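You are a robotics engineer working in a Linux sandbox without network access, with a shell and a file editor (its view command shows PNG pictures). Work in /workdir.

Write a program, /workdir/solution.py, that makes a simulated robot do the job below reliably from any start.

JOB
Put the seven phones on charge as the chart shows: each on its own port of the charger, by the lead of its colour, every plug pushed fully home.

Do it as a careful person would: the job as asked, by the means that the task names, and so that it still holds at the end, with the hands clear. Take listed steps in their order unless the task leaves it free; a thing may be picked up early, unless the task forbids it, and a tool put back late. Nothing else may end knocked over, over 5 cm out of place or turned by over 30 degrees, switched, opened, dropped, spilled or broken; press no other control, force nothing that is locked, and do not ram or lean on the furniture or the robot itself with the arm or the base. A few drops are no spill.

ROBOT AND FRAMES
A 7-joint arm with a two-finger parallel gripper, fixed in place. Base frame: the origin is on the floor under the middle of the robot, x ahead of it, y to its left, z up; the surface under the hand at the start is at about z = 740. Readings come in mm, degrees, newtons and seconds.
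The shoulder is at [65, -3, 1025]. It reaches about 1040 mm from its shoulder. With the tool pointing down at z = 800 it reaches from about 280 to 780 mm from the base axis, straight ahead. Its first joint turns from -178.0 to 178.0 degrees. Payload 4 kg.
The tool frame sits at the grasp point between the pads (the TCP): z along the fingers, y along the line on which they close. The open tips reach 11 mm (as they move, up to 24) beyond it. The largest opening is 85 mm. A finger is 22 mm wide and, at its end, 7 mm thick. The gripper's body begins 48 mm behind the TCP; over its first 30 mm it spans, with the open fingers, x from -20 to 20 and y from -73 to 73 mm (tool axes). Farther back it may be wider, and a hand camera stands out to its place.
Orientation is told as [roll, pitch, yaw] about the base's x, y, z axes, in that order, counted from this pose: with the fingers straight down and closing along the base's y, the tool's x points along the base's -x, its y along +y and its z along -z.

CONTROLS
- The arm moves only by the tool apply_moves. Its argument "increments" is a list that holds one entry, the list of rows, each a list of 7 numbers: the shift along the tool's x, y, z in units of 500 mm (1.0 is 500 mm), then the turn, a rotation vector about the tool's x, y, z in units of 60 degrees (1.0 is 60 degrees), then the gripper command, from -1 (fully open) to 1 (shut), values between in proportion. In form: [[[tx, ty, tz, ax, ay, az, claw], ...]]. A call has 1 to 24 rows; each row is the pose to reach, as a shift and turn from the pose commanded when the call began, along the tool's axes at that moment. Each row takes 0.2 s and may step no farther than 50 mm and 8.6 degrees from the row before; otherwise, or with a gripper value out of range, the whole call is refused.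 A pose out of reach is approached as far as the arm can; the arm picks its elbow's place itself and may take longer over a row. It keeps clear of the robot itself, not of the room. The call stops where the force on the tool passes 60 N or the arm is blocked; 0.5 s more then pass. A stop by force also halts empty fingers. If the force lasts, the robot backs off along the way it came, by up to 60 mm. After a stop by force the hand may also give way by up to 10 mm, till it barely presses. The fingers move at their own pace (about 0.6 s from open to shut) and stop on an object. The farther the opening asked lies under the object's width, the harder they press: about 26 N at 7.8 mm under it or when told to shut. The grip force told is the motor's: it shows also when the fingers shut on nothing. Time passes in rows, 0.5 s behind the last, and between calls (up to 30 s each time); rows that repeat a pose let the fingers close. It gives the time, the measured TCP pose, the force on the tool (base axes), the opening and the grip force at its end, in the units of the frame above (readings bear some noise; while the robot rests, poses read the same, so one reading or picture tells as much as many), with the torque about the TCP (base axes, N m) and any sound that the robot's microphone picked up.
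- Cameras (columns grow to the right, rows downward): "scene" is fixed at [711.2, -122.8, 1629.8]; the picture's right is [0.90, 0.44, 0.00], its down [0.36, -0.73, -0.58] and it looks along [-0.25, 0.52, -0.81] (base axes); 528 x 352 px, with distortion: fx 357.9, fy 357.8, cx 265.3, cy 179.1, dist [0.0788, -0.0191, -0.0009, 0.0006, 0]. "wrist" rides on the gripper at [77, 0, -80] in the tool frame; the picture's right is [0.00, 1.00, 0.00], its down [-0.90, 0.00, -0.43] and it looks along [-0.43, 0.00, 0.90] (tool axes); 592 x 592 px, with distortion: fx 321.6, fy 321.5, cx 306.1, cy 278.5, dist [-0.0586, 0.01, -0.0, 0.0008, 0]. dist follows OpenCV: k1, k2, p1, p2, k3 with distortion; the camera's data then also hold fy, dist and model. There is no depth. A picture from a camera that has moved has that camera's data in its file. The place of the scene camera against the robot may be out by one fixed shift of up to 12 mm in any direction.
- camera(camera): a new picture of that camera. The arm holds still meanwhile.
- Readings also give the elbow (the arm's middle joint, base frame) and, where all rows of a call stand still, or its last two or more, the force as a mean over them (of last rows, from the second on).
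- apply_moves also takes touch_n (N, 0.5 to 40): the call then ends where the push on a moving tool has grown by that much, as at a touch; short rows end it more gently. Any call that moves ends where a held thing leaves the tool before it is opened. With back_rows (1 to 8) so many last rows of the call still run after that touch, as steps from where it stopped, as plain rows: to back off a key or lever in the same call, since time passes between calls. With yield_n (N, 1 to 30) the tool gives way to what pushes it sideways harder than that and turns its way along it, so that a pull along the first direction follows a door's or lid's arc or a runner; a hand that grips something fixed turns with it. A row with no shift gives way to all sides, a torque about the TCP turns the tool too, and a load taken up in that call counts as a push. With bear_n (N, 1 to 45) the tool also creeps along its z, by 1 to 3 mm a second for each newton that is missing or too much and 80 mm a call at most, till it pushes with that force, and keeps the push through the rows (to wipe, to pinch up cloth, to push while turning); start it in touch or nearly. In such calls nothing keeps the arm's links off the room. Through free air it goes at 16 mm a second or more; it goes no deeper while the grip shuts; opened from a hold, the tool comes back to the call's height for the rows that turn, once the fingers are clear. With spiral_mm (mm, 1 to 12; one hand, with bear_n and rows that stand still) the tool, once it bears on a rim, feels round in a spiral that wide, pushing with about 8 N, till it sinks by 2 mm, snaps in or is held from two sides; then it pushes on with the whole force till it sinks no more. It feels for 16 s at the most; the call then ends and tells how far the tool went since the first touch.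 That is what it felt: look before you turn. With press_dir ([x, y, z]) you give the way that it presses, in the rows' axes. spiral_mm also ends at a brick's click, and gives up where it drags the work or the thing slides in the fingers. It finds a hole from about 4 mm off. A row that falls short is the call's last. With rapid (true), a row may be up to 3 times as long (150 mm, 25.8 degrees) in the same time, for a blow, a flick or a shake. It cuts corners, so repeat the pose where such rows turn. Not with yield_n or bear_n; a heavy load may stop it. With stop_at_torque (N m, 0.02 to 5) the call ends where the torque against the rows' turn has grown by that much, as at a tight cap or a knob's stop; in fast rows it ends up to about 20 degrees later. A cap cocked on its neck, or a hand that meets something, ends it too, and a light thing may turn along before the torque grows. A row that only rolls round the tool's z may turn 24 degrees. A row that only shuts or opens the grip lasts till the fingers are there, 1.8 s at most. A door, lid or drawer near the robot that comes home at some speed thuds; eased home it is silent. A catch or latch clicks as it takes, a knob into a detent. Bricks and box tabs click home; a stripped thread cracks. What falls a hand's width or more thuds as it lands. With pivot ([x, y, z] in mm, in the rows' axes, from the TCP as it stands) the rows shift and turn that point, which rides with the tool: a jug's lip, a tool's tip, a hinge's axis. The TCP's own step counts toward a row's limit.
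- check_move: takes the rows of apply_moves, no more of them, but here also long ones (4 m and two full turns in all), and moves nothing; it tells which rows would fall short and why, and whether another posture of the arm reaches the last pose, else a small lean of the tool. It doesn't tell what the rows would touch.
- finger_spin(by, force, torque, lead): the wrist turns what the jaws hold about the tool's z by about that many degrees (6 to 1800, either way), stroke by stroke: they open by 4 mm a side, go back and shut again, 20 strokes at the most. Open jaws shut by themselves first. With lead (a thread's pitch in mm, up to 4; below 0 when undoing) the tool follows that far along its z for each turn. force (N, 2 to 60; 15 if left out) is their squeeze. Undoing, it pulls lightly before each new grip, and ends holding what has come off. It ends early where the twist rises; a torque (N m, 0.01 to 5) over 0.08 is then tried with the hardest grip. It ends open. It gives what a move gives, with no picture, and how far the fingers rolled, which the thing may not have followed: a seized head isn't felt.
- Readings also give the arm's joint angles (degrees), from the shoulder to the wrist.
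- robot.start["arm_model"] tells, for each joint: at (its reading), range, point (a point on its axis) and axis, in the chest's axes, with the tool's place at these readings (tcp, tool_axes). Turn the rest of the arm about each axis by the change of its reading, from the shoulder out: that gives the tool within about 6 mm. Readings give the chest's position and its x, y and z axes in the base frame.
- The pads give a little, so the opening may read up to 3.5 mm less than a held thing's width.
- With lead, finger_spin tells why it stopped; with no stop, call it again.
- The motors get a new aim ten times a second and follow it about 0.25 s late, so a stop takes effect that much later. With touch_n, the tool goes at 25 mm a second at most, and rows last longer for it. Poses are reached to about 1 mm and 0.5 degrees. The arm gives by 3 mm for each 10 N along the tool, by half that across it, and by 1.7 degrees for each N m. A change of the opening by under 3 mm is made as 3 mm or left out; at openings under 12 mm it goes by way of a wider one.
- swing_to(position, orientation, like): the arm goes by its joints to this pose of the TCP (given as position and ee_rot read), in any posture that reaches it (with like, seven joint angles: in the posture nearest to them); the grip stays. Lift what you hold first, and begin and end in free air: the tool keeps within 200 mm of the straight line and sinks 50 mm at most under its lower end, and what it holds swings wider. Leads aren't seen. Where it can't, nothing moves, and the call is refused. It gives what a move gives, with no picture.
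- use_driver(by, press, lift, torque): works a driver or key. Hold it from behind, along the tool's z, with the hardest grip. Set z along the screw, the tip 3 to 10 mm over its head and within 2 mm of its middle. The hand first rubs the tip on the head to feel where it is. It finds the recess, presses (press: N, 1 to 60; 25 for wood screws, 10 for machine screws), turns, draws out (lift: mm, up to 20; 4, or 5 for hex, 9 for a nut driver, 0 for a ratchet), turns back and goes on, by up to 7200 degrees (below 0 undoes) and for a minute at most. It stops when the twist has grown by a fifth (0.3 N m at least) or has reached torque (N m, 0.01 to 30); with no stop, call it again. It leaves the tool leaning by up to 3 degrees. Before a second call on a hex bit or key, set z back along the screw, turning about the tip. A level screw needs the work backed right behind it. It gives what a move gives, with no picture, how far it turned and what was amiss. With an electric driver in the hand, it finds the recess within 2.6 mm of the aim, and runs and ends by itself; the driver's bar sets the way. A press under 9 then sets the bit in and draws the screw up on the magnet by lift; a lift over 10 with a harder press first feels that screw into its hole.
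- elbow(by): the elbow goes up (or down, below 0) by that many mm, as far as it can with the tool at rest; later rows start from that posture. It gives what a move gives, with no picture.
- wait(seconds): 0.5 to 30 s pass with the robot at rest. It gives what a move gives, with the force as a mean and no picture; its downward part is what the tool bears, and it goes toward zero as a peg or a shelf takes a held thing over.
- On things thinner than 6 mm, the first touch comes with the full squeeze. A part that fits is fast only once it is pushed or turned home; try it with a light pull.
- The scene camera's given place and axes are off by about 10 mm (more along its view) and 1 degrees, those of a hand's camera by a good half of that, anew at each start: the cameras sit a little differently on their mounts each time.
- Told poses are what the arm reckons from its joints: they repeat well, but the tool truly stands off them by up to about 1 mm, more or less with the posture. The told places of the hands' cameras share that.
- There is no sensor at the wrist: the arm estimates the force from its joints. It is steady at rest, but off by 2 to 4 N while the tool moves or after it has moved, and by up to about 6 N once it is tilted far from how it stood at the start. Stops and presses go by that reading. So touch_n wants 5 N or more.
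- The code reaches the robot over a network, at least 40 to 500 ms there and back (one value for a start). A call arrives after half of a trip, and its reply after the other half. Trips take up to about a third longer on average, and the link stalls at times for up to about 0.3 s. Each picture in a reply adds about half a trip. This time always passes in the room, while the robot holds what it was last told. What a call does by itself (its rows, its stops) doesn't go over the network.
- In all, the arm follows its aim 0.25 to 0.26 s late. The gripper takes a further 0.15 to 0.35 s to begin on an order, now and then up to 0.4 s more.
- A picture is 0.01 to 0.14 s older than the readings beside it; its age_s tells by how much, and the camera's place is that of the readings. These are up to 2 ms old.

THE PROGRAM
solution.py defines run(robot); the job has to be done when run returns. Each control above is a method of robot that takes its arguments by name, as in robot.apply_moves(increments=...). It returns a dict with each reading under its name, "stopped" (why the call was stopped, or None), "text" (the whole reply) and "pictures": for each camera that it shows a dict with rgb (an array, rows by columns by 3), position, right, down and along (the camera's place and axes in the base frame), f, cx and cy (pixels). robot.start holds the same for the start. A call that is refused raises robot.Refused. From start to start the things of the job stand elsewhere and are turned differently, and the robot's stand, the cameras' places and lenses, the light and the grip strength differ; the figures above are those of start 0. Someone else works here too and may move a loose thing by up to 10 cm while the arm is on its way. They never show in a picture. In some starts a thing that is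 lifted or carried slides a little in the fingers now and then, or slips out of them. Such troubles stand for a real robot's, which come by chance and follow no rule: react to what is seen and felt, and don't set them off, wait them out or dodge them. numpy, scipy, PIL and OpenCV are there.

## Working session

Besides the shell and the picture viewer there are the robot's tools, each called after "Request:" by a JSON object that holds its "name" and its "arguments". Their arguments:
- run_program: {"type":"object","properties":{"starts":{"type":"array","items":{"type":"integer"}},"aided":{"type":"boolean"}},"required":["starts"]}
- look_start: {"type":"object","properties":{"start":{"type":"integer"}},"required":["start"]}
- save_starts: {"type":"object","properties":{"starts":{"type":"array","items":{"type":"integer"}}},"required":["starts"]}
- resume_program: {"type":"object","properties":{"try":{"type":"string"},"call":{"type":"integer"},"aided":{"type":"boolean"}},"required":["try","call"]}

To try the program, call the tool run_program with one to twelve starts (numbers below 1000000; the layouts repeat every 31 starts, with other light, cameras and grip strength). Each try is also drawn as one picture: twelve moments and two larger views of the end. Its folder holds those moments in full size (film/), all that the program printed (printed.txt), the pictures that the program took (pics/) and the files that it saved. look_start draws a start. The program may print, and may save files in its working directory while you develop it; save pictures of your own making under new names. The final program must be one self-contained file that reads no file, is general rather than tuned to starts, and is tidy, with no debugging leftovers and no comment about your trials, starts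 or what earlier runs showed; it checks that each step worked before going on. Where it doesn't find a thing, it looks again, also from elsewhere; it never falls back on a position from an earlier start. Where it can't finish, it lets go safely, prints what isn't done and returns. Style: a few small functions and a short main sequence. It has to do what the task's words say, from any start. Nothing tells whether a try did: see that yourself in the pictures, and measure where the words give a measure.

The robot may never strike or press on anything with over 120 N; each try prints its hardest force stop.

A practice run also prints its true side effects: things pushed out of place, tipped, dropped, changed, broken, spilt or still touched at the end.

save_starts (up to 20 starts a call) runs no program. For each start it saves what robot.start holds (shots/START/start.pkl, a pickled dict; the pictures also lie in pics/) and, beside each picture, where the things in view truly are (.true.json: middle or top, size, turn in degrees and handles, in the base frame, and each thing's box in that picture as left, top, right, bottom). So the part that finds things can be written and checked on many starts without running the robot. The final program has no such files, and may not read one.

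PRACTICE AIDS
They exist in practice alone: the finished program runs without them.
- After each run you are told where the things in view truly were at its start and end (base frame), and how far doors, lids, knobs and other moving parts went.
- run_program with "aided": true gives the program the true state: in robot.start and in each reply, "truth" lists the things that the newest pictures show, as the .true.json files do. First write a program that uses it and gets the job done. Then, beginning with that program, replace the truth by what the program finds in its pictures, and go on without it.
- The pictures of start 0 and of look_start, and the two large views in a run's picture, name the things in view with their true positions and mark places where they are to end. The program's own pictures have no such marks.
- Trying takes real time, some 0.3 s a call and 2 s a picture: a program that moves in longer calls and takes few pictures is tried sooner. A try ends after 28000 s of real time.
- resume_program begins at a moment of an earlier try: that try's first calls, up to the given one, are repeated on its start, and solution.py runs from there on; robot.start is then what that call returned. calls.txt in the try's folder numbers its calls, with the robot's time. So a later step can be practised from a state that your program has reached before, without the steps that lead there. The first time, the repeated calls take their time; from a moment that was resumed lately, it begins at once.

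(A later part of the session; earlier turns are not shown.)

```bash
cd /workdir && cat parts/calib.py parts/plugs.py
```

```text
def feature_tracks(views):
    """Features seen in three or more views, as arrays: track number, view number, ray in the camera's axes."""
    sift, found, owner = cv2.SIFT_create(1500, contrastThreshold=0.02, enable_precise_upscale=True), [], {}
    for view in views:
        grey = (255 * (view.rgb.mean(2) / 255) ** 0.6).astype(np.uint8)
        keys, marks = sift.detectAndCompute(grey, None)
        found.append((view.rays([k.pt for k in keys]), np.sqrt(marks / marks.sum(1, keepdims=True))))

    def root(node):
        while owner.setdefault(node, node) != node:
            node = owner[node]
        return node

    for i, j in itertools.combinations(range(len(views)), 2):
        for m, second in cv2.BFMatcher().knnMatch(found[i][1], found[j][1], k=2):
            a, b = found[i][0][m.queryIdx], found[j][0][m.trainIdx]
            if m.distance < 0.75 * second.distance and np.linalg.norm(a - b) > 0.01:
                normal = np.cross(views[i].axes @ a, views[j].axes @ b)
                if abs(normal @ (views[i].at - views[j].at)) < 12 * np.linalg.norm(normal):
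                    owner[root((i, *a))] = root((j, *b))
    groups = {}
    for node in list(owner):
        groups.setdefault(root(node), []).append(node)
    groups = [g for g in groups.values() if len({node[0] for node in g}) == len(g) >= 3]
    table = np.array([(k, *node) for k, g in enumerate(groups) for node in g]).reshape(-1, 5)
    return table[:, 0].astype(int), table[:, 1].astype(int), table[:, 2:]


def feature_misses(views, tracks, mount):
    """How far (pixels) each ray passes by the point where its track's rays meet, and that point's distance."""
    track, seen, ray = tracks
    for view in views:
        view.remount(mount)
    at = np.array([view.at for view in views])[seen]
    way = np.einsum("nij,nj->ni", np.array([view.axes for view in views])[seen], ray)
    across = np.eye(3) - way[:, :, None] * way[:, None, :]
    left, right = np.zeros((track.max() + 1, 3, 3)), np.zeros((track.max() + 1, 3, 1))
    np.add.at(left, track, across)
    np.add.at(right, track, across @ at[:, :, None])
    towards = np.linalg.solve(left + 1e-9 * np.eye(3), right)[track, :, 0] - at
    distance = np.linalg.norm(towards, axis=1)
    return (towards / distance[:, None] - way) * views[0].lens[0, 0], distance


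def agree(views, tracks, mount, free, limits):
    """Changes the mount along the free directions till the views agree on their features."""
    for limit in np.repeat(limits, 2):
        miss, distance = feature_misses(views, tracks, mount)
        size = np.linalg.norm(miss, axis=1)
        good = ~np.isin(tracks[0], tracks[0][(size > limit) | (distance < 100) | (distance > 700)])
        slope = np.array([(feature_misses(views, tracks, mount + 1e-4 * d)[0] - miss).ravel() / 1e-4 for d in free])
        weighted = slope * np.repeat(good / (1 + (3 * size / limit) ** 2), 3)
        mount = mount - np.linalg.solve(weighted @ slope.T + 1e-3 * np.eye(len(free)), weighted @ miss.ravel()) @ free
    return mount, good.sum()


def finger_shift(views, mount):
    """The camera's shift that puts the outline of the open pads on their picture."""
    edges = [(11, 44, z, 0, 1, 0) for z in range(-20, 5, 2)] + [(11, 49.1, z, 0, -1, 0) for z in range(-22, -8)]
    edges += [(x, 42.5, 9.9, 0, 0, 1) for x in range(-5, 7)] + [(-10.8, 42.5, z, -1, 0, 0) for z in range(-20, 3, 2)]
    edges = np.vstack([edges, np.array(edges) * [1, -1, 1, 1, -1, 1]])
    grey = np.percentile([view.rgb.mean(2) for view in views], 75, axis=0).astype(np.float32)
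    view, shift = views[0], np.zeros(3)
    view.remount(mount)
    for span, gap in ((6, 0.8), (1.2, 0.4), (0.4, 0.4)):
        shifts = lattice(shift, [span] * 3, [span / 8] * 3)
        light, dark = (view.sample(grey, view.hand + (edges[:, :3] + side * edges[:, 3:] - shifts[:, None]) @ view.hand_axes.T)
                       for side in (gap, -gap))
        shift = shifts[(light - dark).sum(1).argmax()]
    return shift


def fit_mount(views):
    """Shift and turn of the hand camera on its mount, and the number of features that bear it out."""
    tracks = feature_tracks(views)
    mount, _ = agree(views, tracks, np.zeros(6), np.eye(6), [12, 6, 3, 2, 1.2])
    for _ in range(2):
        mount[:3] += finger_shift(views, mount)
        mount, support = agree(views, tracks, mount, np.eye(6)[3:], [4, 2, 1.2])
    for view in views:
        view.remount(mount)
    return mount, support


def rim_marks(width, height):
    """Points (y, z, lightness) on a port's light rim, inside it and around it."""
    angle = np.radians(np.arange(0, 360, 15))
    ring = np.c_[np.cos(angle), np.sin(angle)]
    if width > height:
        ring /= np.abs(ring).max(1, keepdims=True)
    return np.vstack([np.c_[ring * (np.array([width, height]) / 2 + out), np.full(len(ring), light)]
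                      for out, light in ((0, 1), (-1.3, -0.7), (1.3, -0.3))])


def fit_charger(views, pose):
    """The charger's pose from the digits and port rims on its face, and how well the rims match."""
    digits = [(0, y + a, 54.5 + b, 1) for y in PORT_Y for a in (-1.5, 1.5) for b in (-3, 0, 3)]
    digits += [(0, y + a, z, -1) for y in PORT_Y for a, z in ((-11, 54), (11, 54), (-11, 45), (11, 45), (0, 65), (0, 28))]
    rims = [(0, y + a, PORT_Z + b, light) for y in PORT_Y for a, b, light in rim_marks(14, 6.7)]
    for marks, blur, span, step in ((digits, 2.5, (36, 40, 8), (3, 2.5, 2)), (digits, 2, (4, 4, 2), (0.5, 0.5, 0.5)),
                                    (rims, 0.7, (2, 2, 1), (0.4, 0.4, 0.25)), (rims, 0.7, (0.4, 0.4, 0.3), (0.1, 0.1, 0.1))):
        marks, poses = np.array(marks), lattice(pose, span, step)
        points = place(poses, marks)
        scores = np.mean([likeness(view.sample(view.shade(blur), points), marks[:, 3]) for view in views], 0)
        pose = poses[scores.argmax()]
    return pose, scores.max()


def colour_share(view, table, colour):
    """For each pixel, how much it looks like a lead of this colour (0 to 1); table is the table's own colour."""
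    ratio = (cv2.GaussianBlur(view.rgb.astype(np.float32), (0, 0), 0.6) + 8) / (table + 8)
    tint = ratio / ratio.mean(2, keepdims=True) - 1
    if colour == "black":
        share = np.clip((0.72 - ratio.max(2)) / 0.3, 0, 1) * np.clip(2.5 - 5 * np.linalg.norm(tint, axis=2), 0, 1)
    elif colour == "white":
        cool = tint[..., 2] - tint[..., 0]
        share = np.clip(cool / 0.2 - 0.25, 0, 1) * np.clip(4 - 5 * cool, 0, 1) * np.clip(ratio[..., 1] / 0.25 - 3, 0, 1)
    else:
        wanted = np.array(TINTS[colour])
        along = tint @ wanted / (wanted @ wanted)
        aside = np.linalg.norm(tint - along[..., None] * wanted, axis=2) / np.linalg.norm(wanted)
        share = np.clip(along / 0.6 - 0.25, 0, 1) * np.clip(2.5 - aside / (0.04 + 0.1 * np.abs(along)), 0, 1)
    return share.astype(np.float32)


def plug_match(view, share, kind, centres, axes, gap):
    """How well a plug's outline at each pose (body centres, axes) parts the colour from its surroundings."""
    length, width, _ = KINDS[kind]
    edges = [(x * length, s * width / 2, 0, s) for x in np.linspace(-0.42, 0.42, 8) for s in (-1, 1)]
    edges += [(length / 2, y * width, 1, 0) for y in np.linspace(-0.4, 0.4, 6)]
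    edges += [(-length / 2, y * width, -1, 0) for y in (-0.42, -0.36, 0.36, 0.42)]
    edges = np.array(edges)
    camera = np.einsum("nij,ni->nj", axes, view.at - centres)
    facing = ((camera[:, None, :2] - edges[:, :2]) * edges[:, 2:]).sum(2) > 0
    rim = np.concatenate([np.broadcast_to(edges[:, :2], (*facing.shape, 2)), np.where(facing, -4.5, 4.5)[..., None]], 2)
    outward = np.c_[edges[:, 2:], np.zeros(len(edges))] * gap
    stub = np.array([(length / 2 + x, 0, 0) for x in (6, 9, 12, 15)])

    def mean(points):
        return view.sample(share, centres[:, None] + points @ axes.transpose(0, 2, 1)).mean(1)

    return mean(rim - outward) - mean(rim + outward) + 0.3 * (mean(-stub) - mean(stub))


def fit_lying(view, share, kind, x, y):
    """The best (score, x, y, yaw) of a plug that lies on the table near x, y."""
    best = (x, y, 0)
    for span, step, gap in (((7.5, 7.5, 180), (2.5, 2.5, 15), 2.5), ((3, 3, 12), (1, 1, 3), 1.5), ((1, 1, 4), (0.25, 0.25, 1), 1)):
        poses = lattice(best, span, step)
        axes = Rotation.from_euler("z", poses[:, 2:], degrees=True).as_matrix()
        scores = plug_match(view, share, kind, np.c_[poses[:, :2], np.full(len(poses), TABLE + 4.5)], axes, gap)
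        best = poses[scores.argmax()]
    return scores.max(), *best


def table_grid(view, station):
    """Base points 1 mm apart on the table before the station, and which of them the hand leaves in sight."""
    points = place(station, lattice((-165, 40, 4.5), (155, 600, 0), (1, 1, 1))).reshape(1201, 311, 3)
    u, v = np.moveaxis(view.project(points), -1, 0)
    return points, (np.abs(u - 296) < 290) & (v > 6) & ((v < 315) | ((np.abs(u - 306) < 70) & (v < 480)))


def table_colour(view, station):
    points, seen = table_grid(view, station)
    return np.median(view.sample(view.rgb, points)[seen], 0)


def find_plugs(view, station, colour, reach=140):
    """The plugs of one lead that lie within reach mm to either side of the camera, clearest first."""
    points, seen = table_grid(view, station)
    share = colour_share(view, table_colour(view, station), colour)
    mass = cv2.GaussianBlur(view.sample(share, points) * seen, (0, 0), 4)
    near = np.abs((points - view.at) @ turn(station[2])[:, 1]) < reach
    peaks = (mass == cv2.dilate(mass, np.ones((15, 15)))) & (mass > 0.4) & near
    found = []
    for point in points[peaks][np.argsort(-mass[peaks])[:8]]:
        fits = {kind: fit_lying(view, share, kind, *point[:2]) for kind in ("wide", PHONE_KIND[colour])}
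        kind = max(fits, key=fits.get)
        score, x, y, yaw = fits[kind]
        if score > 0.5:
            wideness = fits["wide"][0] - fits[PHONE_KIND[colour]][0]
            found.append(Plug(colour, kind, np.array([x, y, TABLE + 4.5]), yaw, score, wideness))
    return distinct(found)


def distinct(plugs):
    plugs = sorted(plugs, key=lambda plug: -plug.score)
    return [a for k, a in enumerate(plugs) if all(np.linalg.norm(a.at - b.at) > 14 for b in plugs[:k])]
```

```bash
cd /workdir && cat parts/job.py parts/dev.py && cat uv.py && ls runs
```

```text
def spot(station, x, y, z):
    return place(station, [(x, y, z)])[0, 0]


def local(station, points):
    return (points - [*station[:2], TABLE]) @ turn(station[2])


def wound(yaw, at, side):
    """The yaw as the arm counts it with its last joint wound to this side."""
    return bearing(at) + wrap(yaw - bearing(at)) - (360 if side < 0 else 0)


def reachable(at, angles, side, reach=724):
    wrist = at + 309.5 * turn(*angles)[:, 2]
    span = np.linalg.norm(wrist - SHOULDER)
    swivel = np.degrees(np.arccos(np.clip((314 ** 2 + span ** 2 - 421 ** 2) / (628 * span), -1, 1)))
    return span < reach and side * wrap(angles[0] - bearing(wrist)) < min(0.9 * swivel, 40) - 8


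def look_down(arm, target, distance):
    """A picture of a place on the table, from as steeply above as the arm reaches."""
    side = arm.side()
    for pitch in range(10, -45, -5):
        angles = (wound(bearing(target) - 12 * side, target, side), pitch, 0)
        at = target - turn(*angles) @ DOWN @ (CAMERA_AT + distance * CAMERA_AXES[:, 2])
        if np.linalg.norm(at + 309.5 * turn(*angles)[:, 2] - SHOULDER) < 700:
            break
    return arm.look_at(target, distance, angles)


def find_station(arm):
    """The station's pose (x, y, yaw); also calibrates the hand camera."""
    anywhere = lattice((450, 200, 20), (450, 700, 90), (20, 20, 5))
    guess, _ = spot_station(View(arm.robot.start["pictures"]["scene"]), anywhere)
    for heading in (np.clip(bearing(guess), -45, 100), 45, 0, 90, -45):
        side = arm.side()
        at = np.array([*(SHOULDER + turn(heading) @ [360, 0, 0])[:2], TABLE + 320])
        arm.move(at, (wound(heading - 12 * side, at, side), 0, 0))
        views = [arm.look()]
        station, score = spot_station(views[0], anywhere)
        log("coarse", guess, station, score)
        if score < 0.65:
            continue
        for target, distance, yaw, pitch, roll in (((-20, 60, 40), 220, -60, -10, 10), ((0, 0, 45), 170, -30, -25, 0),
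                                                   ((0, 0, 45), 200, -5, -10, 15), ((0, -20, 45), 190, -15, -15, -10)):
            target = spot(station, *np.multiply(target, (1, side, 1)))
            views.append(arm.look_at(target, distance, (wound(station[2] + yaw * side, target, side), pitch, roll * side)))
        views += [look_down(arm, spot(station, -110, y, 0), 320) for y in (420, 170, -80, -330)]
        arm.mount, support = fit_mount(views)
        station, score = fit_charger(views[1:5], station)
        log("station", station, score, arm.mount, support)
        if score > 0.2 and support > 30:
            return station, views[5:]
    return None, []


def socket(station, colour, kind):
    """Where the plug's body has its middle when the plug is home."""
    y = (PORT_Y if kind == "wide" else BAY_Y)[COLOURS.index(colour)]
    return spot(station, -KINDS[kind][0] / 2, y, PORT_Z)


def grip_pose(plug, side, skew=0, pitch=0, roll=0):
    angles = np.array([wound(plug.yaw + skew, plug.at, side), pitch, roll], float)
    height = max(4.0, 1 + 11 * abs(np.sin(np.radians(pitch))) + 18 * abs(np.sin(np.radians(roll))))
    tips = plug.at + turn(plug.yaw) @ [-3, 0, height - 4.5]
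    return Grip(tips + FINGER_TIP * turn(*angles)[:, 2], angles, side)


def carried(plug, grip, at, yaw):
    """The hand's pose that brings the gripped plug to a new place and yaw."""
    angles = np.array([wound(grip.angles[0] + yaw - plug.yaw, at, grip.side), *grip.angles[1:]])
    return at + turn(yaw - plug.yaw) @ (grip.at - plug.at), angles


def hand_clear(station, grip, opening):
    """Whether the hand keeps off the charger and the racks."""
    parts = [(11, 7, -24), (8, 13, -17), (14, 20, 14), (14, 31, 28), (20, 13, 20), (20, 60, 48)]
    points = np.array([(a * x, b * (y + opening / 2), z) for x, y, z in parts for a in (-1, 1) for b in (-1, 1)])
    x, y, z = local(station, grip.at + points @ turn(*grip.angles).T).T
    return not np.any(((x > -3) & (np.abs(y) < 102) & (z < 71)) | ((x > -8) & (z < 50)))


def plan_grip(arm, station, plug):
    """A grip with which the plug can go straight to its socket, or None."""
    home = socket(station, plug.colour, plug.kind)
    for pitch in [0] if plug.kind == "wide" else [0, -10, -15, -20, -25, -30]:
        for side in (arm.side(), -arm.side()):
            grip = grip_pose(plug, side, pitch=pitch)
            at, angles = carried(plug, grip, home, station[2])
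            if (reachable(grip.at + 40 * UP, grip.angles, side) and reachable(at + turn(station[2]) @ [12, 0, 10], angles, side)
                    and hand_clear(station, grip, KINDS[plug.kind][1] + 8)):
                return grip


def settle(arm, at, angles=None, **options):
    """Moves, then takes up what the hand stayed short."""
    if not arm.move(at, angles, **options):
        return False
    for _ in range(2):
        miss = at - arm.measured()
        if np.abs(miss).max() < 0.5:
            break
        arm.move(arm.at + 0.7 * miss)
    return True


def hover(arm, plug, grip):
    at = grip.at + 70 * UP
    while not reachable(at, grip.angles, grip.side) and np.linalg.norm(at - grip.at) < 150:
        at = at - 10 * turn(bearing(at))[:, 0]
    if abs(grip.angles[0] - arm.angles[0]) > 100:
        middle = (at + arm.at) / 2
        middle = middle + turn(bearing(middle))[:, 0] * min(0, 520 - np.linalg.norm((middle - SHOULDER)[:2]))
        middle[2] = TABLE + 190
        arm.move(middle, (arm.angles[0], 0, 0))
        arm.move(middle, (grip.angles[0], 0, 0))
    arm.move(at, grip.angles, opening=50, hold=1)
    return arm.look()


def pick(arm, plug, grip):
    width = KINDS[plug.kind][1]
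    arm.move(grip.at + 20 * UP, grip.angles, opening=width + 8, step=20)
    reached = settle(arm, grip.at, step=5, touch_n=8)
    log(" down", reached, arm.measured() - grip.at, arm.reply["wrist_force"])
    arm.move(opening=0, hold=3)
    held = Grip(arm.measured(), grip.angles, grip.side)
    log(" shut", arm.measured() - grip.at, arm.reply["gripper_width"], arm.reply["grip_force"])
    arm.move(arm.at + 55 * UP, step=15)
    return held if abs(arm.reply["gripper_width"] - width) < 1.2 else None


def insert(arm, station, plug, grip):
    tip = KINDS[plug.kind][2]
    home, angles = carried(plug, grip, socket(station, plug.colour, plug.kind), station[2])
    axes = turn(station[2])

    def at(x, y=0, z=0):
        return home + axes @ [x, y, z]

    def note(tag):
        log(" ", tag, (arm.measured() - home) @ axes, arm.reply["wrist_force"] @ axes, arm.reply["gripper_width"], "snap" * ("snap" in arm.reply["text"]), arm.reply["stopped"] or "")

    arm.move(at(-tip - 12, 0, 22), angles, step=20)
    arm.move(at(-tip - 12, 0, 2), step=5, touch_n=8)
    note("before")
    _NOTE.update(grip=tuple(grip), plug=tuple(plug))
    before = arm.measured() - arm.bias
    arm.look()
    arm.move(at(-tip - 2.5, 0, 2), step=3, touch_n=8)
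    settle(arm, at(-tip - 2, 0, 0.5))
    note("lined")
    arm.move(arm.at + axes @ [8, 0, 0], step=2, touch_n=12)
    note("tried")
    arm.move(arm.at + axes @ [tip + 14, 0, 0], step=2, touch_n=25)
    note("pushed")
    arm.move(arm.at + axes @ [(arm.measured() - arm.at) @ axes[:, 0] + 1, 0, 0], step=5)
    note("eased")
    arm.move(opening=KINDS[plug.kind][1] + 5, hold=2)
    arm.move(arm.at + 40 * UP, step=10)
    arm.move(opening=50)
    arm.look()


def run(robot):
    arm = Arm(robot)
    station, views = find_station(arm)
    _NOTE.update(station=station, mount=arm.mount)
    for colour in [COLOURS[k] for k in (3, 4, 2, 5, 1, 6, 0)]:
        plugs = sorted(distinct(sum((find_plugs(view, station, colour) for view in views), []))[:2], key=lambda p: p.wideness)
        for plug, kind in zip(plugs, (PHONE_KIND[colour], "wide")):
            plug = plug._replace(kind=kind)
            for _ in range(2):
                grip = plan_grip(arm, station, plug)
                if grip is None:
                    break
                _NOTE.update(plug=tuple(plug))
                view = hover(arm, plug, grip)
                seen = find_plugs(view, station, colour, 200)
                log(colour, kind, [(p.kind, local(station, p.at)[:2], round(wrap(p.yaw - station[2])), round(p.score, 2), round(p.wideness, 2)) for p in seen], grip.angles)
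                if not seen:
                    grip = None
                    break
                new = min(seen, key=lambda p: np.linalg.norm(p.at - plug.at) + 30 * (p.kind != kind))
                moved = np.linalg.norm(new.at - plug.at) > 12 or abs(wrap(new.yaw - plug.yaw)) > 15
                plug = new
                if not moved:
                    break
            grip = grip and plan_grip(arm, station, plug)
            if grip is None:
                log("skip", colour, kind)
                continue
            held = pick(arm, plug, grip)
            if held is None:
                arm.move(arm.at - 55 * UP, step=15)
                arm.move(opening=24, hold=2)
                arm.move(arm.at + 70 * UP, step=15)
                continue
            insert(arm, station, plug, held)
    for y in (300, 0, -250):
        look_down(arm, spot(station, -60, y, 0), 300)


import pickle as _pk, time as _tm
class _Spy:
    def __init__(s, robot):
        s.r=robot; s.start=robot.start; s.Refused=robot.Refused; s.last=robot.start; s.n=0; s.k=0; s.tag=''
    def apply_moves(s, **kw):
        r=s.r.apply_moves(**kw); s.last=r; s.n+=1
        skip=('t:','position','ee_rot','wrist_','grip','joint','elbow','chest')
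        ex=[l for l in r['text'].split('\n') if l.strip() and not l.startswith(skip)]
        open('moves.txt','a').write(f"{s.n} t{r['t']} n{len(kw['increments'][0])} {r['position']} {r['ee_rot']} F{r['wrist_force']} T{r['wrist_torque']} w{r['gripper_width']} g{r['grip_force']} J{r['joint angles']} {ex} { {k:v for k,v in kw.items() if k!='increments'} }\n")
        return r
    def camera(s, camera):
        r=s.r.camera(camera=camera); s.n+=1
        import inspect
        tag='/'.join(f.function for f in inspect.stack()[1:5][::-1] if f.function not in ('look','run','_run'))
        p=dict(r['pictures'][camera]); p['rgb']=cv2.imencode('.png',p['rgb'])[1].tobytes()
        _pk.dump(dict(k=s.k,call=s.n,tag=tag,pic=p,last={k:v for k,v in s.last.items() if k not in('pictures','arm_model')},truth=r.get('truth'),note=dict(_NOTE)),open('views.pkl','ab'))
        open('moves.txt','a').write(f"{s.n} PIC {s.k} {tag}\n"); s.k+=1
        return r
    def __getattr__(s, name):
        f=getattr(s.r,name)
        def g(**kw):
            r=f(**kw); s.n+=1; open('moves.txt','a').write(f"{s.n} {name} {r['text'][:400]!r}\n"); return r
        return g
_NOTE={}
_run=run
def run(robot):
    np.set_printoptions(precision=2,suppress=True,linewidth=200)
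    _run(_Spy(robot))
def log(*a): open("log.txt","a").write(" ".join(map(str,a))+"\n"); open('moves.txt','a').write('# '+' '.join(map(str,a))+'\n')
import pickle,glob,cv2,numpy as np,sys
def views(run):
    out=[]
    with open(run+'/views.pkl','rb') as f:
        while True:
            try: d=pickle.load(f)
            except EOFError: return out
            d['pic']['rgb']=cv2.imdecode(np.frombuffer(d['pic']['rgb'],np.uint8),1); out.append(d)
def rundir(n): return sorted(glob.glob("/workdir/runs/%03d_start%s"%(int(str(n).split(":")[0]),(str(n).split(":")+["*"])[1])))[0]
def tile(ims,cols,out='v/a.png'):
    ims=list(ims)
    while len(ims)%cols: ims.append(ims[0]*0)
    cv2.imwrite(out,np.vstack([np.hstack(ims[r:r+cols]) for r in range(0,len(ims),cols)]))
def show(d,crop=(0,592,0,592),S=1.,g=0.75,label=None):
    im=d['pic']['rgb'][:,:,::-1]
    if im.shape[0]==592: im=cv2.flip(im,-1)[crop[2]:crop[3],crop[0]:crop[1]]
    im=cv2.resize((255*(im/255.)**g).astype(np.uint8),(int((crop[1]-crop[0])*S),int((crop[3]-crop[2])*S)),interpolation=cv2.INTER_CUBIC if S>1 else cv2.INTER_AREA)
    return cv2.putText(im,label or f"{d['k']} {d['tag'][-28:]}",(4,14),0,0.45,(0,255,255),1)
if __name__=='__main__':
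    V=views(rundir(sys.argv[1])); ids=eval(sys.argv[2]) if len(sys.argv)>2 else range(len(V))
    kw=eval('dict(%s)'%(sys.argv[3] if len(sys.argv)>3 else 'S=0.66')); cols=kw.pop('cols',4)
    tile([show(V[i],**kw) for i in ids if i<len(V)],cols)
003_start0
004_start0
005_start0
006_start0
007_start0
008_start0
009_start10
009_start2
009_start25
010_start0
010_start1
010_start11
010_start12
010_start13
010_start3
010_start4
010_start5
010_start6
010_start7
010_start8
010_start9
011_start0
011_start10
011_start5
```

```bash
cd /workdir && cat runs/011_start5/log.txt | head -150 && cat t6.py && ls runs/011_start5
```

```text
coarse [454.  529.   43.5] [457. 517.  44.] 0.7398510212663927
station [462.5  519.9   44.85] 0.677372958875874 [ 4.12 -1.66 -3.94  0.31 -0.06 -0.04] 278
blue small [('wide', array([-92.65, -10.65]), 7, np.float32(1.21), np.float32(0.25)), ('small', array([-97.71,  33.29]), 7, np.float32(1.14), np.float32(-0.37))] [55.  0.  0.]
 down True [-0.18 -0.2  -0.47] [1.1, -0.9, 2.4]
 shut [-0.08 -0.2  -0.67] 13.5 30.7
  before [-20.01  -0.28   0.8 ] [ 0.35 -0.35  0.6 ] 13.5  
  lined [-9.78  0.27  0.01] [-0.28 -1.41  0.1 ] 13.5  
  tried [-4.9  -0.21 -0.59] [-5.44 -2.35  1.1 ] 13.5  
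  pushed [ 1.89  0.94 -0.69] [-3.74 -1.49  1.7 ] 13.5 snap stopped in row 10: the force on the tool changed by as much as was asked; the commanded pose now lies on the row's line, as far along as the tool got
  eased [ 1.89  0.94 -0.69] [-3.6  -1.49  1.9 ] 13.5  
blue wide [('wide', array([-84.64,  -6.71]), -45, np.float32(1.05), np.float32(0.01))] [52.  0.  0.]
blue wide [('wide', array([-84.82,  -6.82]), -44, np.float32(1.2), np.float32(0.4))] [0. 0. 0.]
 down True [-0.12  0.09 -0.36] [-0.5, -0.1, 1.5]
 shut [-0.12  0.19 -0.36] 16.4 30.7
  before [-21.99  -0.27   1.2 ] [ 0.07 -1.34  1.1 ] 16.4  
  lined [-11.95   0.09   0.77] [ 0.43 -2.26  0.9 ] 16.4  
  tried [-6.58 -0.17  0.17] [-4.66 -2.56  0.9 ] 16.4  
  pushed [1.69 0.63 0.37] [-4.3  -3.62  1.3 ] 16.4 snap stopped in row 12: the force on the tool changed by as much as was asked; the commanded pose now lies on the row's line, as far along as the tool got
  eased [1.69 0.63 0.37] [-4.16 -3.62  1.  ] 16.4  
orange small [('small', array([-111.29, -114.64]), 8, np.float32(1.25), np.float32(-0.46)), ('wide', array([-117.82,  -71.18]), 8, np.float32(1.25), np.float32(0.35))] [54.  0.  0.]
 down True [-0.16 -0.27 -0.15] [2.7, 1.4, 0.6]
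 shut [-0.16 -0.27 -0.15] 13.5 30.4
  before [-19.65   0.05   1.2 ] [-0.49 -0.5   0.6 ] 13.5  
  lined [-10.24   0.05   0.5 ] [-0.21 -1.77  0.3 ] 13.5  
  tried [-3.88  0.06 -0.9 ] [-4.45 -3.05  0.9 ] 13.5  
  pushed [ 2.77  0.08 -0.4 ] [-1.06 -1.91  0.1 ] 13.5 snap stopped in row 10: the force on the tool changed by as much as was asked; the commanded pose now lies on the row's line, as far along as the tool got
  eased [ 2.84  0.15 -0.3 ] [-3.95 -2.13  2.8 ] 13.5  
orange wide [('wide', array([-104.35,  -56.  ]), 24, np.float32(1.21), np.float32(0.37))] [54.  0.  0.]
orange wide [('wide', array([-104.29,  -56.  ]), 23, np.float32(1.22), np.float32(0.37)), ('small', array([ -40.39, -165.94]), -162, np.float32(0.52), np.float32(-0.05))] [69.  0.  0.]
 down True [-0.   -0.35  0.48] [2.2, 0.5, -0.7]
 shut [ 0.1  -0.35  0.48] 16.4 30.9
  before [-21.39  -0.32   1.  ] [2.47 0.36 0.4 ] 16.4  
  lined [-11.53   0.15   0.06] [ 1.63 -0.91  1.6 ] 16.4  
  tried [-6.51  0.23 -0.34] [-4.95 -0.72  1.3 ] 16.4  
  pushed [1.41 0.4  0.06] [-5.23 -0.44  3.9 ] 16.4 snap stopped in row 12: the force on the tool changed by as much as was asked; the commanded pose now lies on the row's line, as far along as the tool got
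  eased [1.41 0.4  0.06] [-5.23 -0.44  3.9 ] 16.4  
yellow round [('wide', array([-100.88,   94.82]), 16, np.float32(1.2), np.float32(0.34)), ('round', array([-112.17,  137.46]), 14, np.float32(0.73), np.float32(-0.14))] [ 62. -10.   0.]
 down True [0.54 0.39 0.34] [2.0, -1.3, 0.1]
 shut [-0.16  0.99  0.44] 11.2 31.2
  before [-25.08  -0.28   1.4 ] [ 0.07 -0.49  1.6 ] 11.2  
  lined [-15.62   0.08   0.96] [0.85 0.43 0.4 ] 11.2  
  tried [-9.75 -0.12 -0.64] [-3.67 -2.13  0.3 ] 11.2  
  pushed [ 0.79 -0.3  -0.54] [-1.48 -3.61  2.3 ] 11.2 snap stopped in row 12: the force on the tool changed by as much as was asked; the commanded pose now lies on the row's line, as far along as the tool got
  eased [ 0.86 -0.23 -0.44] [-2.68 -4.11  1.6 ] 11.2  
yellow wide [('wide', array([-88.53,  96.82]), -46, np.float32(1.15), np.float32(0.31))] [61.  0.  0.]
yellow wide [('wide', array([-88.82,  96.18]), -44, np.float32(1.2), np.float32(0.36)), ('round', array([-68.32, 248.64]), 164, np.float32(0.5), np.float32(-0.11))] [-1.  0.  0.]
 down True [-0.02 -0.73 -0.72] [1.7, 0.1, -0.9]
 shut [-0.02 -0.53 -0.32] 16.9 30.8
  before [-21.58   0.86   1.3 ] [-0.7  -2.41  1.1 ] 16.4  
  lined [-12.22  -0.23   0.54] [-0.14 -1.84  0.2 ] 16.4  
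  tried [-6.77  0.56 -0.16] [-6.64 -3.41  1.7 ] 16.4  
  pushed [1.14 1.14 0.34] [-6.   -3.34  1.9 ] 16.4 snap stopped in row 12: the force on the tool changed by as much as was asked; the commanded pose now lies on the row's line, as far along as the tool got
  eased [1.14 1.14 0.34] [-6.29 -3.06  2.  ] 16.4  
green round [('round', array([ -76.36, -197.29]), -17, np.float32(0.91), np.float32(-0.2)), ('round', array([ -64.18, -157.36]), -19, np.float32(0.85), np.float32(-0.01))] [28.  0.  0.]
 down True [ 0.5   0.02 -1.04] [3.0, 0.1, 6.2]
 shut [-0.2   1.12 -1.14] 16.4 31.2
green wide [('round', array([ -76.42, -196.65]), -18, np.float32(1.1), np.float32(-0.4)), ('wide', array([ -64.  , -157.35]), -22, np.float32(1.09), np.float32(0.19))] [25.  0.  0.]
 down True [-0.56  0.14 -0.1 ] [1.7, -0.7, -1.1]
 shut [ 0.44  0.24 -0.1 ] 10.9 30.8
  before [-24.91   0.04   1.2 ] [-1.63  0.07 -0.3 ] 10.9  
  lined [-15.42  -0.97   0.69] [-0.78 -0.78  1.  ] 10.9  
  tried [-9.41 -0.18 -0.11] [-4.95  0.55  0.5 ] 10.9  
  pushed [ 1.83 -0.22 -1.41] [-3.81 -1.42  1.1 ] 10.9 snap stopped in row 13: the force on the tool changed by as much as was asked; the commanded pose now lies on the row's line, as far along as the tool got
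  eased [ 1.9  -0.29 -1.41] [-5.23 -1.85  1.6 ] 10.9  
red small [('wide', array([-131.,  211.]), 21, np.float32(1.23), np.float32(0.21)), ('small', array([-145.65,  253.  ]), 21, np.float32(1.17), np.float32(-0.38))] [ 66. -10.   0.]
 down True [-0.23  0.23 -0.19] [0.9, -0.9, 1.1]
 shut [-0.03  0.13 -0.09] 13.5 30.9
  before [-20.02   0.08   1.9 ] [ 1.49 -1.34  0.8 ] 13.5  
  lined [-10.07   0.38   0.8 ] [ 0.85 -1.98  0.2 ] 13.5  
  tried [-5.19  1.03 -0.8 ] [-3.53 -0.86  0.1 ] 13.5  
  pushed [ 0.82  1.26 -0.8 ] [-2.33 -1.77 -0.7 ] 13.5 snap stopped in row 10: the force on the tool changed by as much as was asked; the commanded pose now lies on the row's line, as far along as the tool got
  eased [ 0.82  0.83 -0.4 ] [-3.81 -3.12 -1.4 ] 13.5  
red wide [('wide', array([-110.98,  202.59]), -51, np.float32(0.92), np.float32(0.09))] [65.  0.  0.]
red wide [('wide', array([-111.41,  202.77]), -48, np.float32(0.98), np.float32(0.12)), ('wide', array([ -3.62, 313.3 ]), -175, np.float32(0.6), np.float32(0.06))] [-6.  0.  0.]
 down False [1.02 1.24 3.86] [2.0, -0.5, 3.6]
 shut [0.02 1.54 5.16] 2.1 30.4
black small [('small', array([ -74.77, -318.65]), -18, np.float32(1.24), np.float32(-0.47)), ('wide', array([ -61.24, -276.47]), -19, np.float32(1.19), np.float32(0.35)), ('small', array([ -32.02, -383.25]), 140, np.float32(0.72), np.float32(-0.02)), ('small', array([-174.42, -217.93]), 138, np.float32(0.53), np.float32(-0.01)), ('small', array([   2.02, -198.85]), -180, np.float32(0.52), np.float32(-0.02))] [-334.    0.    0.]
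 down True [0.52 0.46 0.14] [2.0, -1.0, -0.6]
 shut [0.52 0.46 0.04] 13.5 30.8
  before [-20.36  -0.06  -0.7 ] [-0.78 -0.78  1.6 ] 13.5  
  lined [-9.84 -0.19  0.21] [-0.21 -1.49  0.3 ] 13.5  
  tried [-4.11  0.03 -0.39] [-4.95 -1.43  0.1 ] 13.5  
  pushed [ 2.18 -0.59 -0.29] [-4.1  -1.42  3.4 ] 13.5 snap stopped in row 10: the force on the tool changed by as much as was asked; the commanded pose now lies on the row's line, as far along as the tool got
  eased [ 2.18 -0.59 -0.29] [-5.37 -1.15  4.  ] 13.5  
black wide [('wide', array([ -60.65, -277.12]), -18, np.float32(1.2), np.float32(0.34)), ('small', array([ -18.48, -344.14]), 161, np.float32(0.64), np.float32(-0.04)), ('small', array([-114.05, -149.38]), -170, np.float32(0.59), np.float32(-0.08)), ('small', array([ -77.71, -155.91]), 169, np.float32(0.53), np.float32(-0.06))] [-334.    0.    0.]
 down True [0.06 0.44 0.79] [0.3, -0.8, 0.8]
 shut [0.06 0.54 0.79] 16.4 30.7
  before [-22.11  -0.16   0.9 ] [ 0.71 -0.56  0.4 ] 16.4  
  lined [-11.69   0.02   0.13] [-0.28 -0.71  0.4 ] 16.4  
  tried [-6.59 -0.25 -0.37] [-5.16 -1.22  0.  ] 16.4  
  pushed [1.89 0.06 0.23] [-2.75 -1.35  2.3 ] 16.4 snap stopped in row 12: the force on the tool changed by as much as was asked; the commanded pose now lies on the row's line, as far along as the tool got
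  eased [1.89 0.06 0.23] [-4.73 -1.64  2.7 ] 16.4  
white small [('small', array([-57.  , 341.35]), -5, np.float32(1.15), np.float32(-0.11)), ('small', array([-52.35, 385.65]), -6, np.float32(1.12), np.float32(-0.32))] [ 37. -20.   0.]
 down True [ 0.43 -0.37  0.58] [-0.1, -1.5, 1.0]
 shut [ 0.33 -0.37  0.58] 13.5 30.8
  before [-18.95   0.3    0.7 ] [-0.92 -0.64  3.  ] 13.5  
  lined [-9.49 -0.46  1.63] [ 0.22 -2.62  0.3 ] 13.5  
  tried [-6.59  0.75  0.93] [-9.11 -5.47  3.1 ] 13.5  
  pushed [ 0.76  2.04 -0.97] [-3.04 -1.92  0.8 ] 13.5 snap stopped in row 11: the force on the tool changed by as much as was asked; the commanded pose now lies on the row's line, as far along as the tool got
  eased [ 0.83  2.11 -0.97] [-3.67 -2.41  1.5 ] 13.5  
skip white wide
exec(open('parts/base.py').read()); exec(open('parts/calib.py').read())
from uv import *
ims=[];F=[]
def ortho(v,pose,xs,ys,z):
    P=np.array([(x,y,z) for x in xs for y in ys]); return v.sample(v.rgb,place(pose,P).reshape(len(xs),len(ys),3))
for r in sorted(glob.glob('runs/009*')+glob.glob('runs/010*')):
    if r=='runs/010_start8': continue
    m,pose=pickle.load(open(r+'/mount.pkl','rb')); V=[View(d['pic'],m) for d in views(r)]
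    T=sorted([V[i] for i in (1,5,10,6)],key=lambda v:-(turn(pose[2]).T@v.at)[1])
    xs=np.arange(0,-310,-1.); im=np.hstack([ortho(v,pose,xs,np.arange(a,b,-1.),6) for v,(a,b) in zip(T,((540,190),(190,20),(20,-130),(-130,-420)))])
    ims.append(cv2.putText(cv2.resize((255*(im[:,:,::-1]/255.)**.8).astype(np.uint8),None,fx=.9,fy=.9,interpolation=cv2.INTER_AREA),r[9:],(4,270),0,.6,(255,0,0),2))
tile(ims,2)
calls.txt
film
film.png
log.txt
moves.txt
pics
printed.txt
solution.py
views.pkl
```

View /workdir/runs/011_start5/film.png

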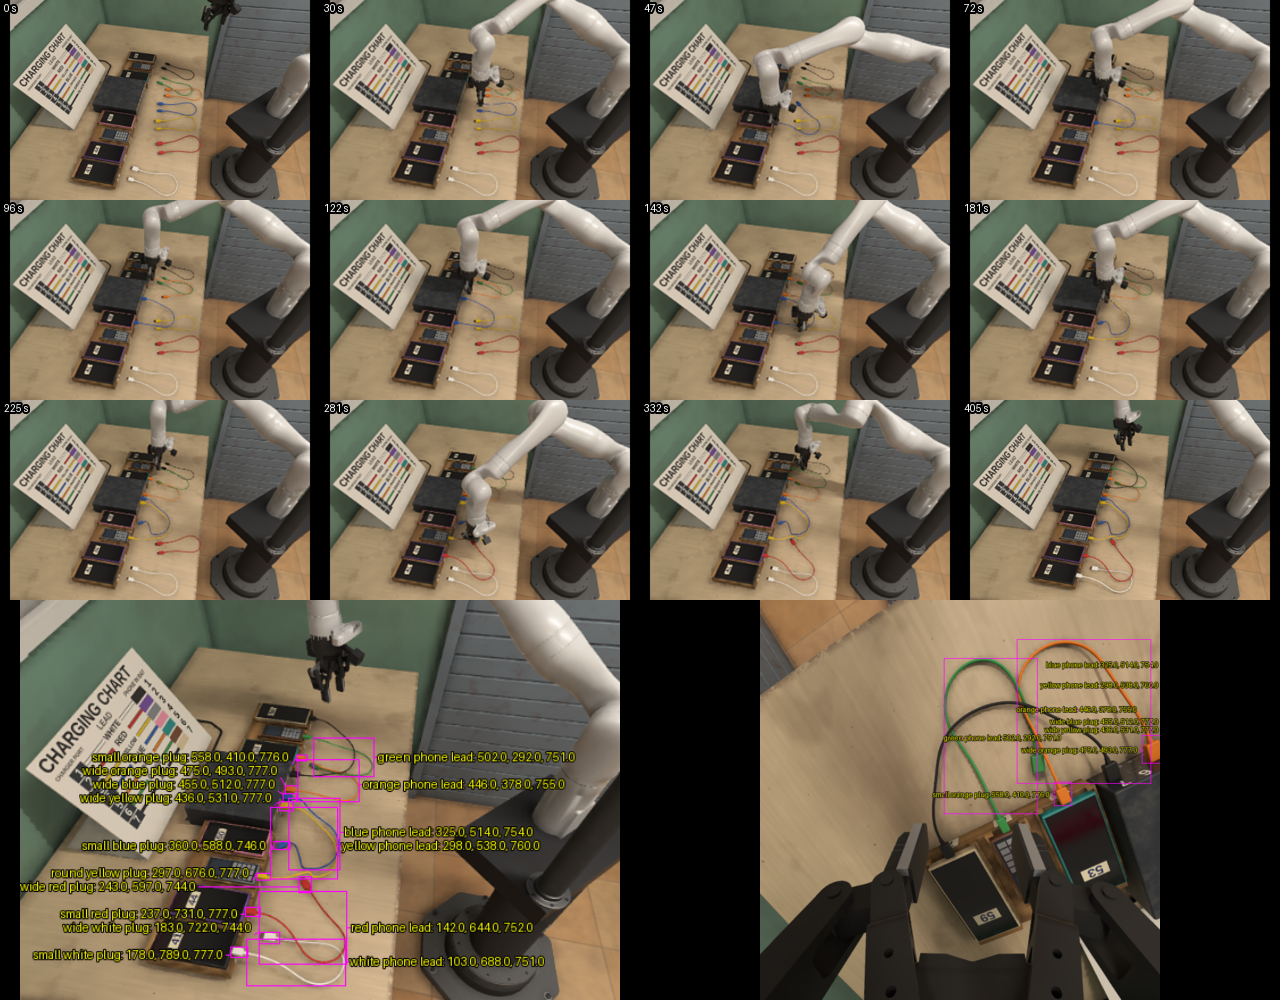

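```bash
cd /workdir && python t6.py && python -c "
import cv2; print(cv2.imread('v/a.png').shape)"
```

```text
(1953, 1728, 3)
```

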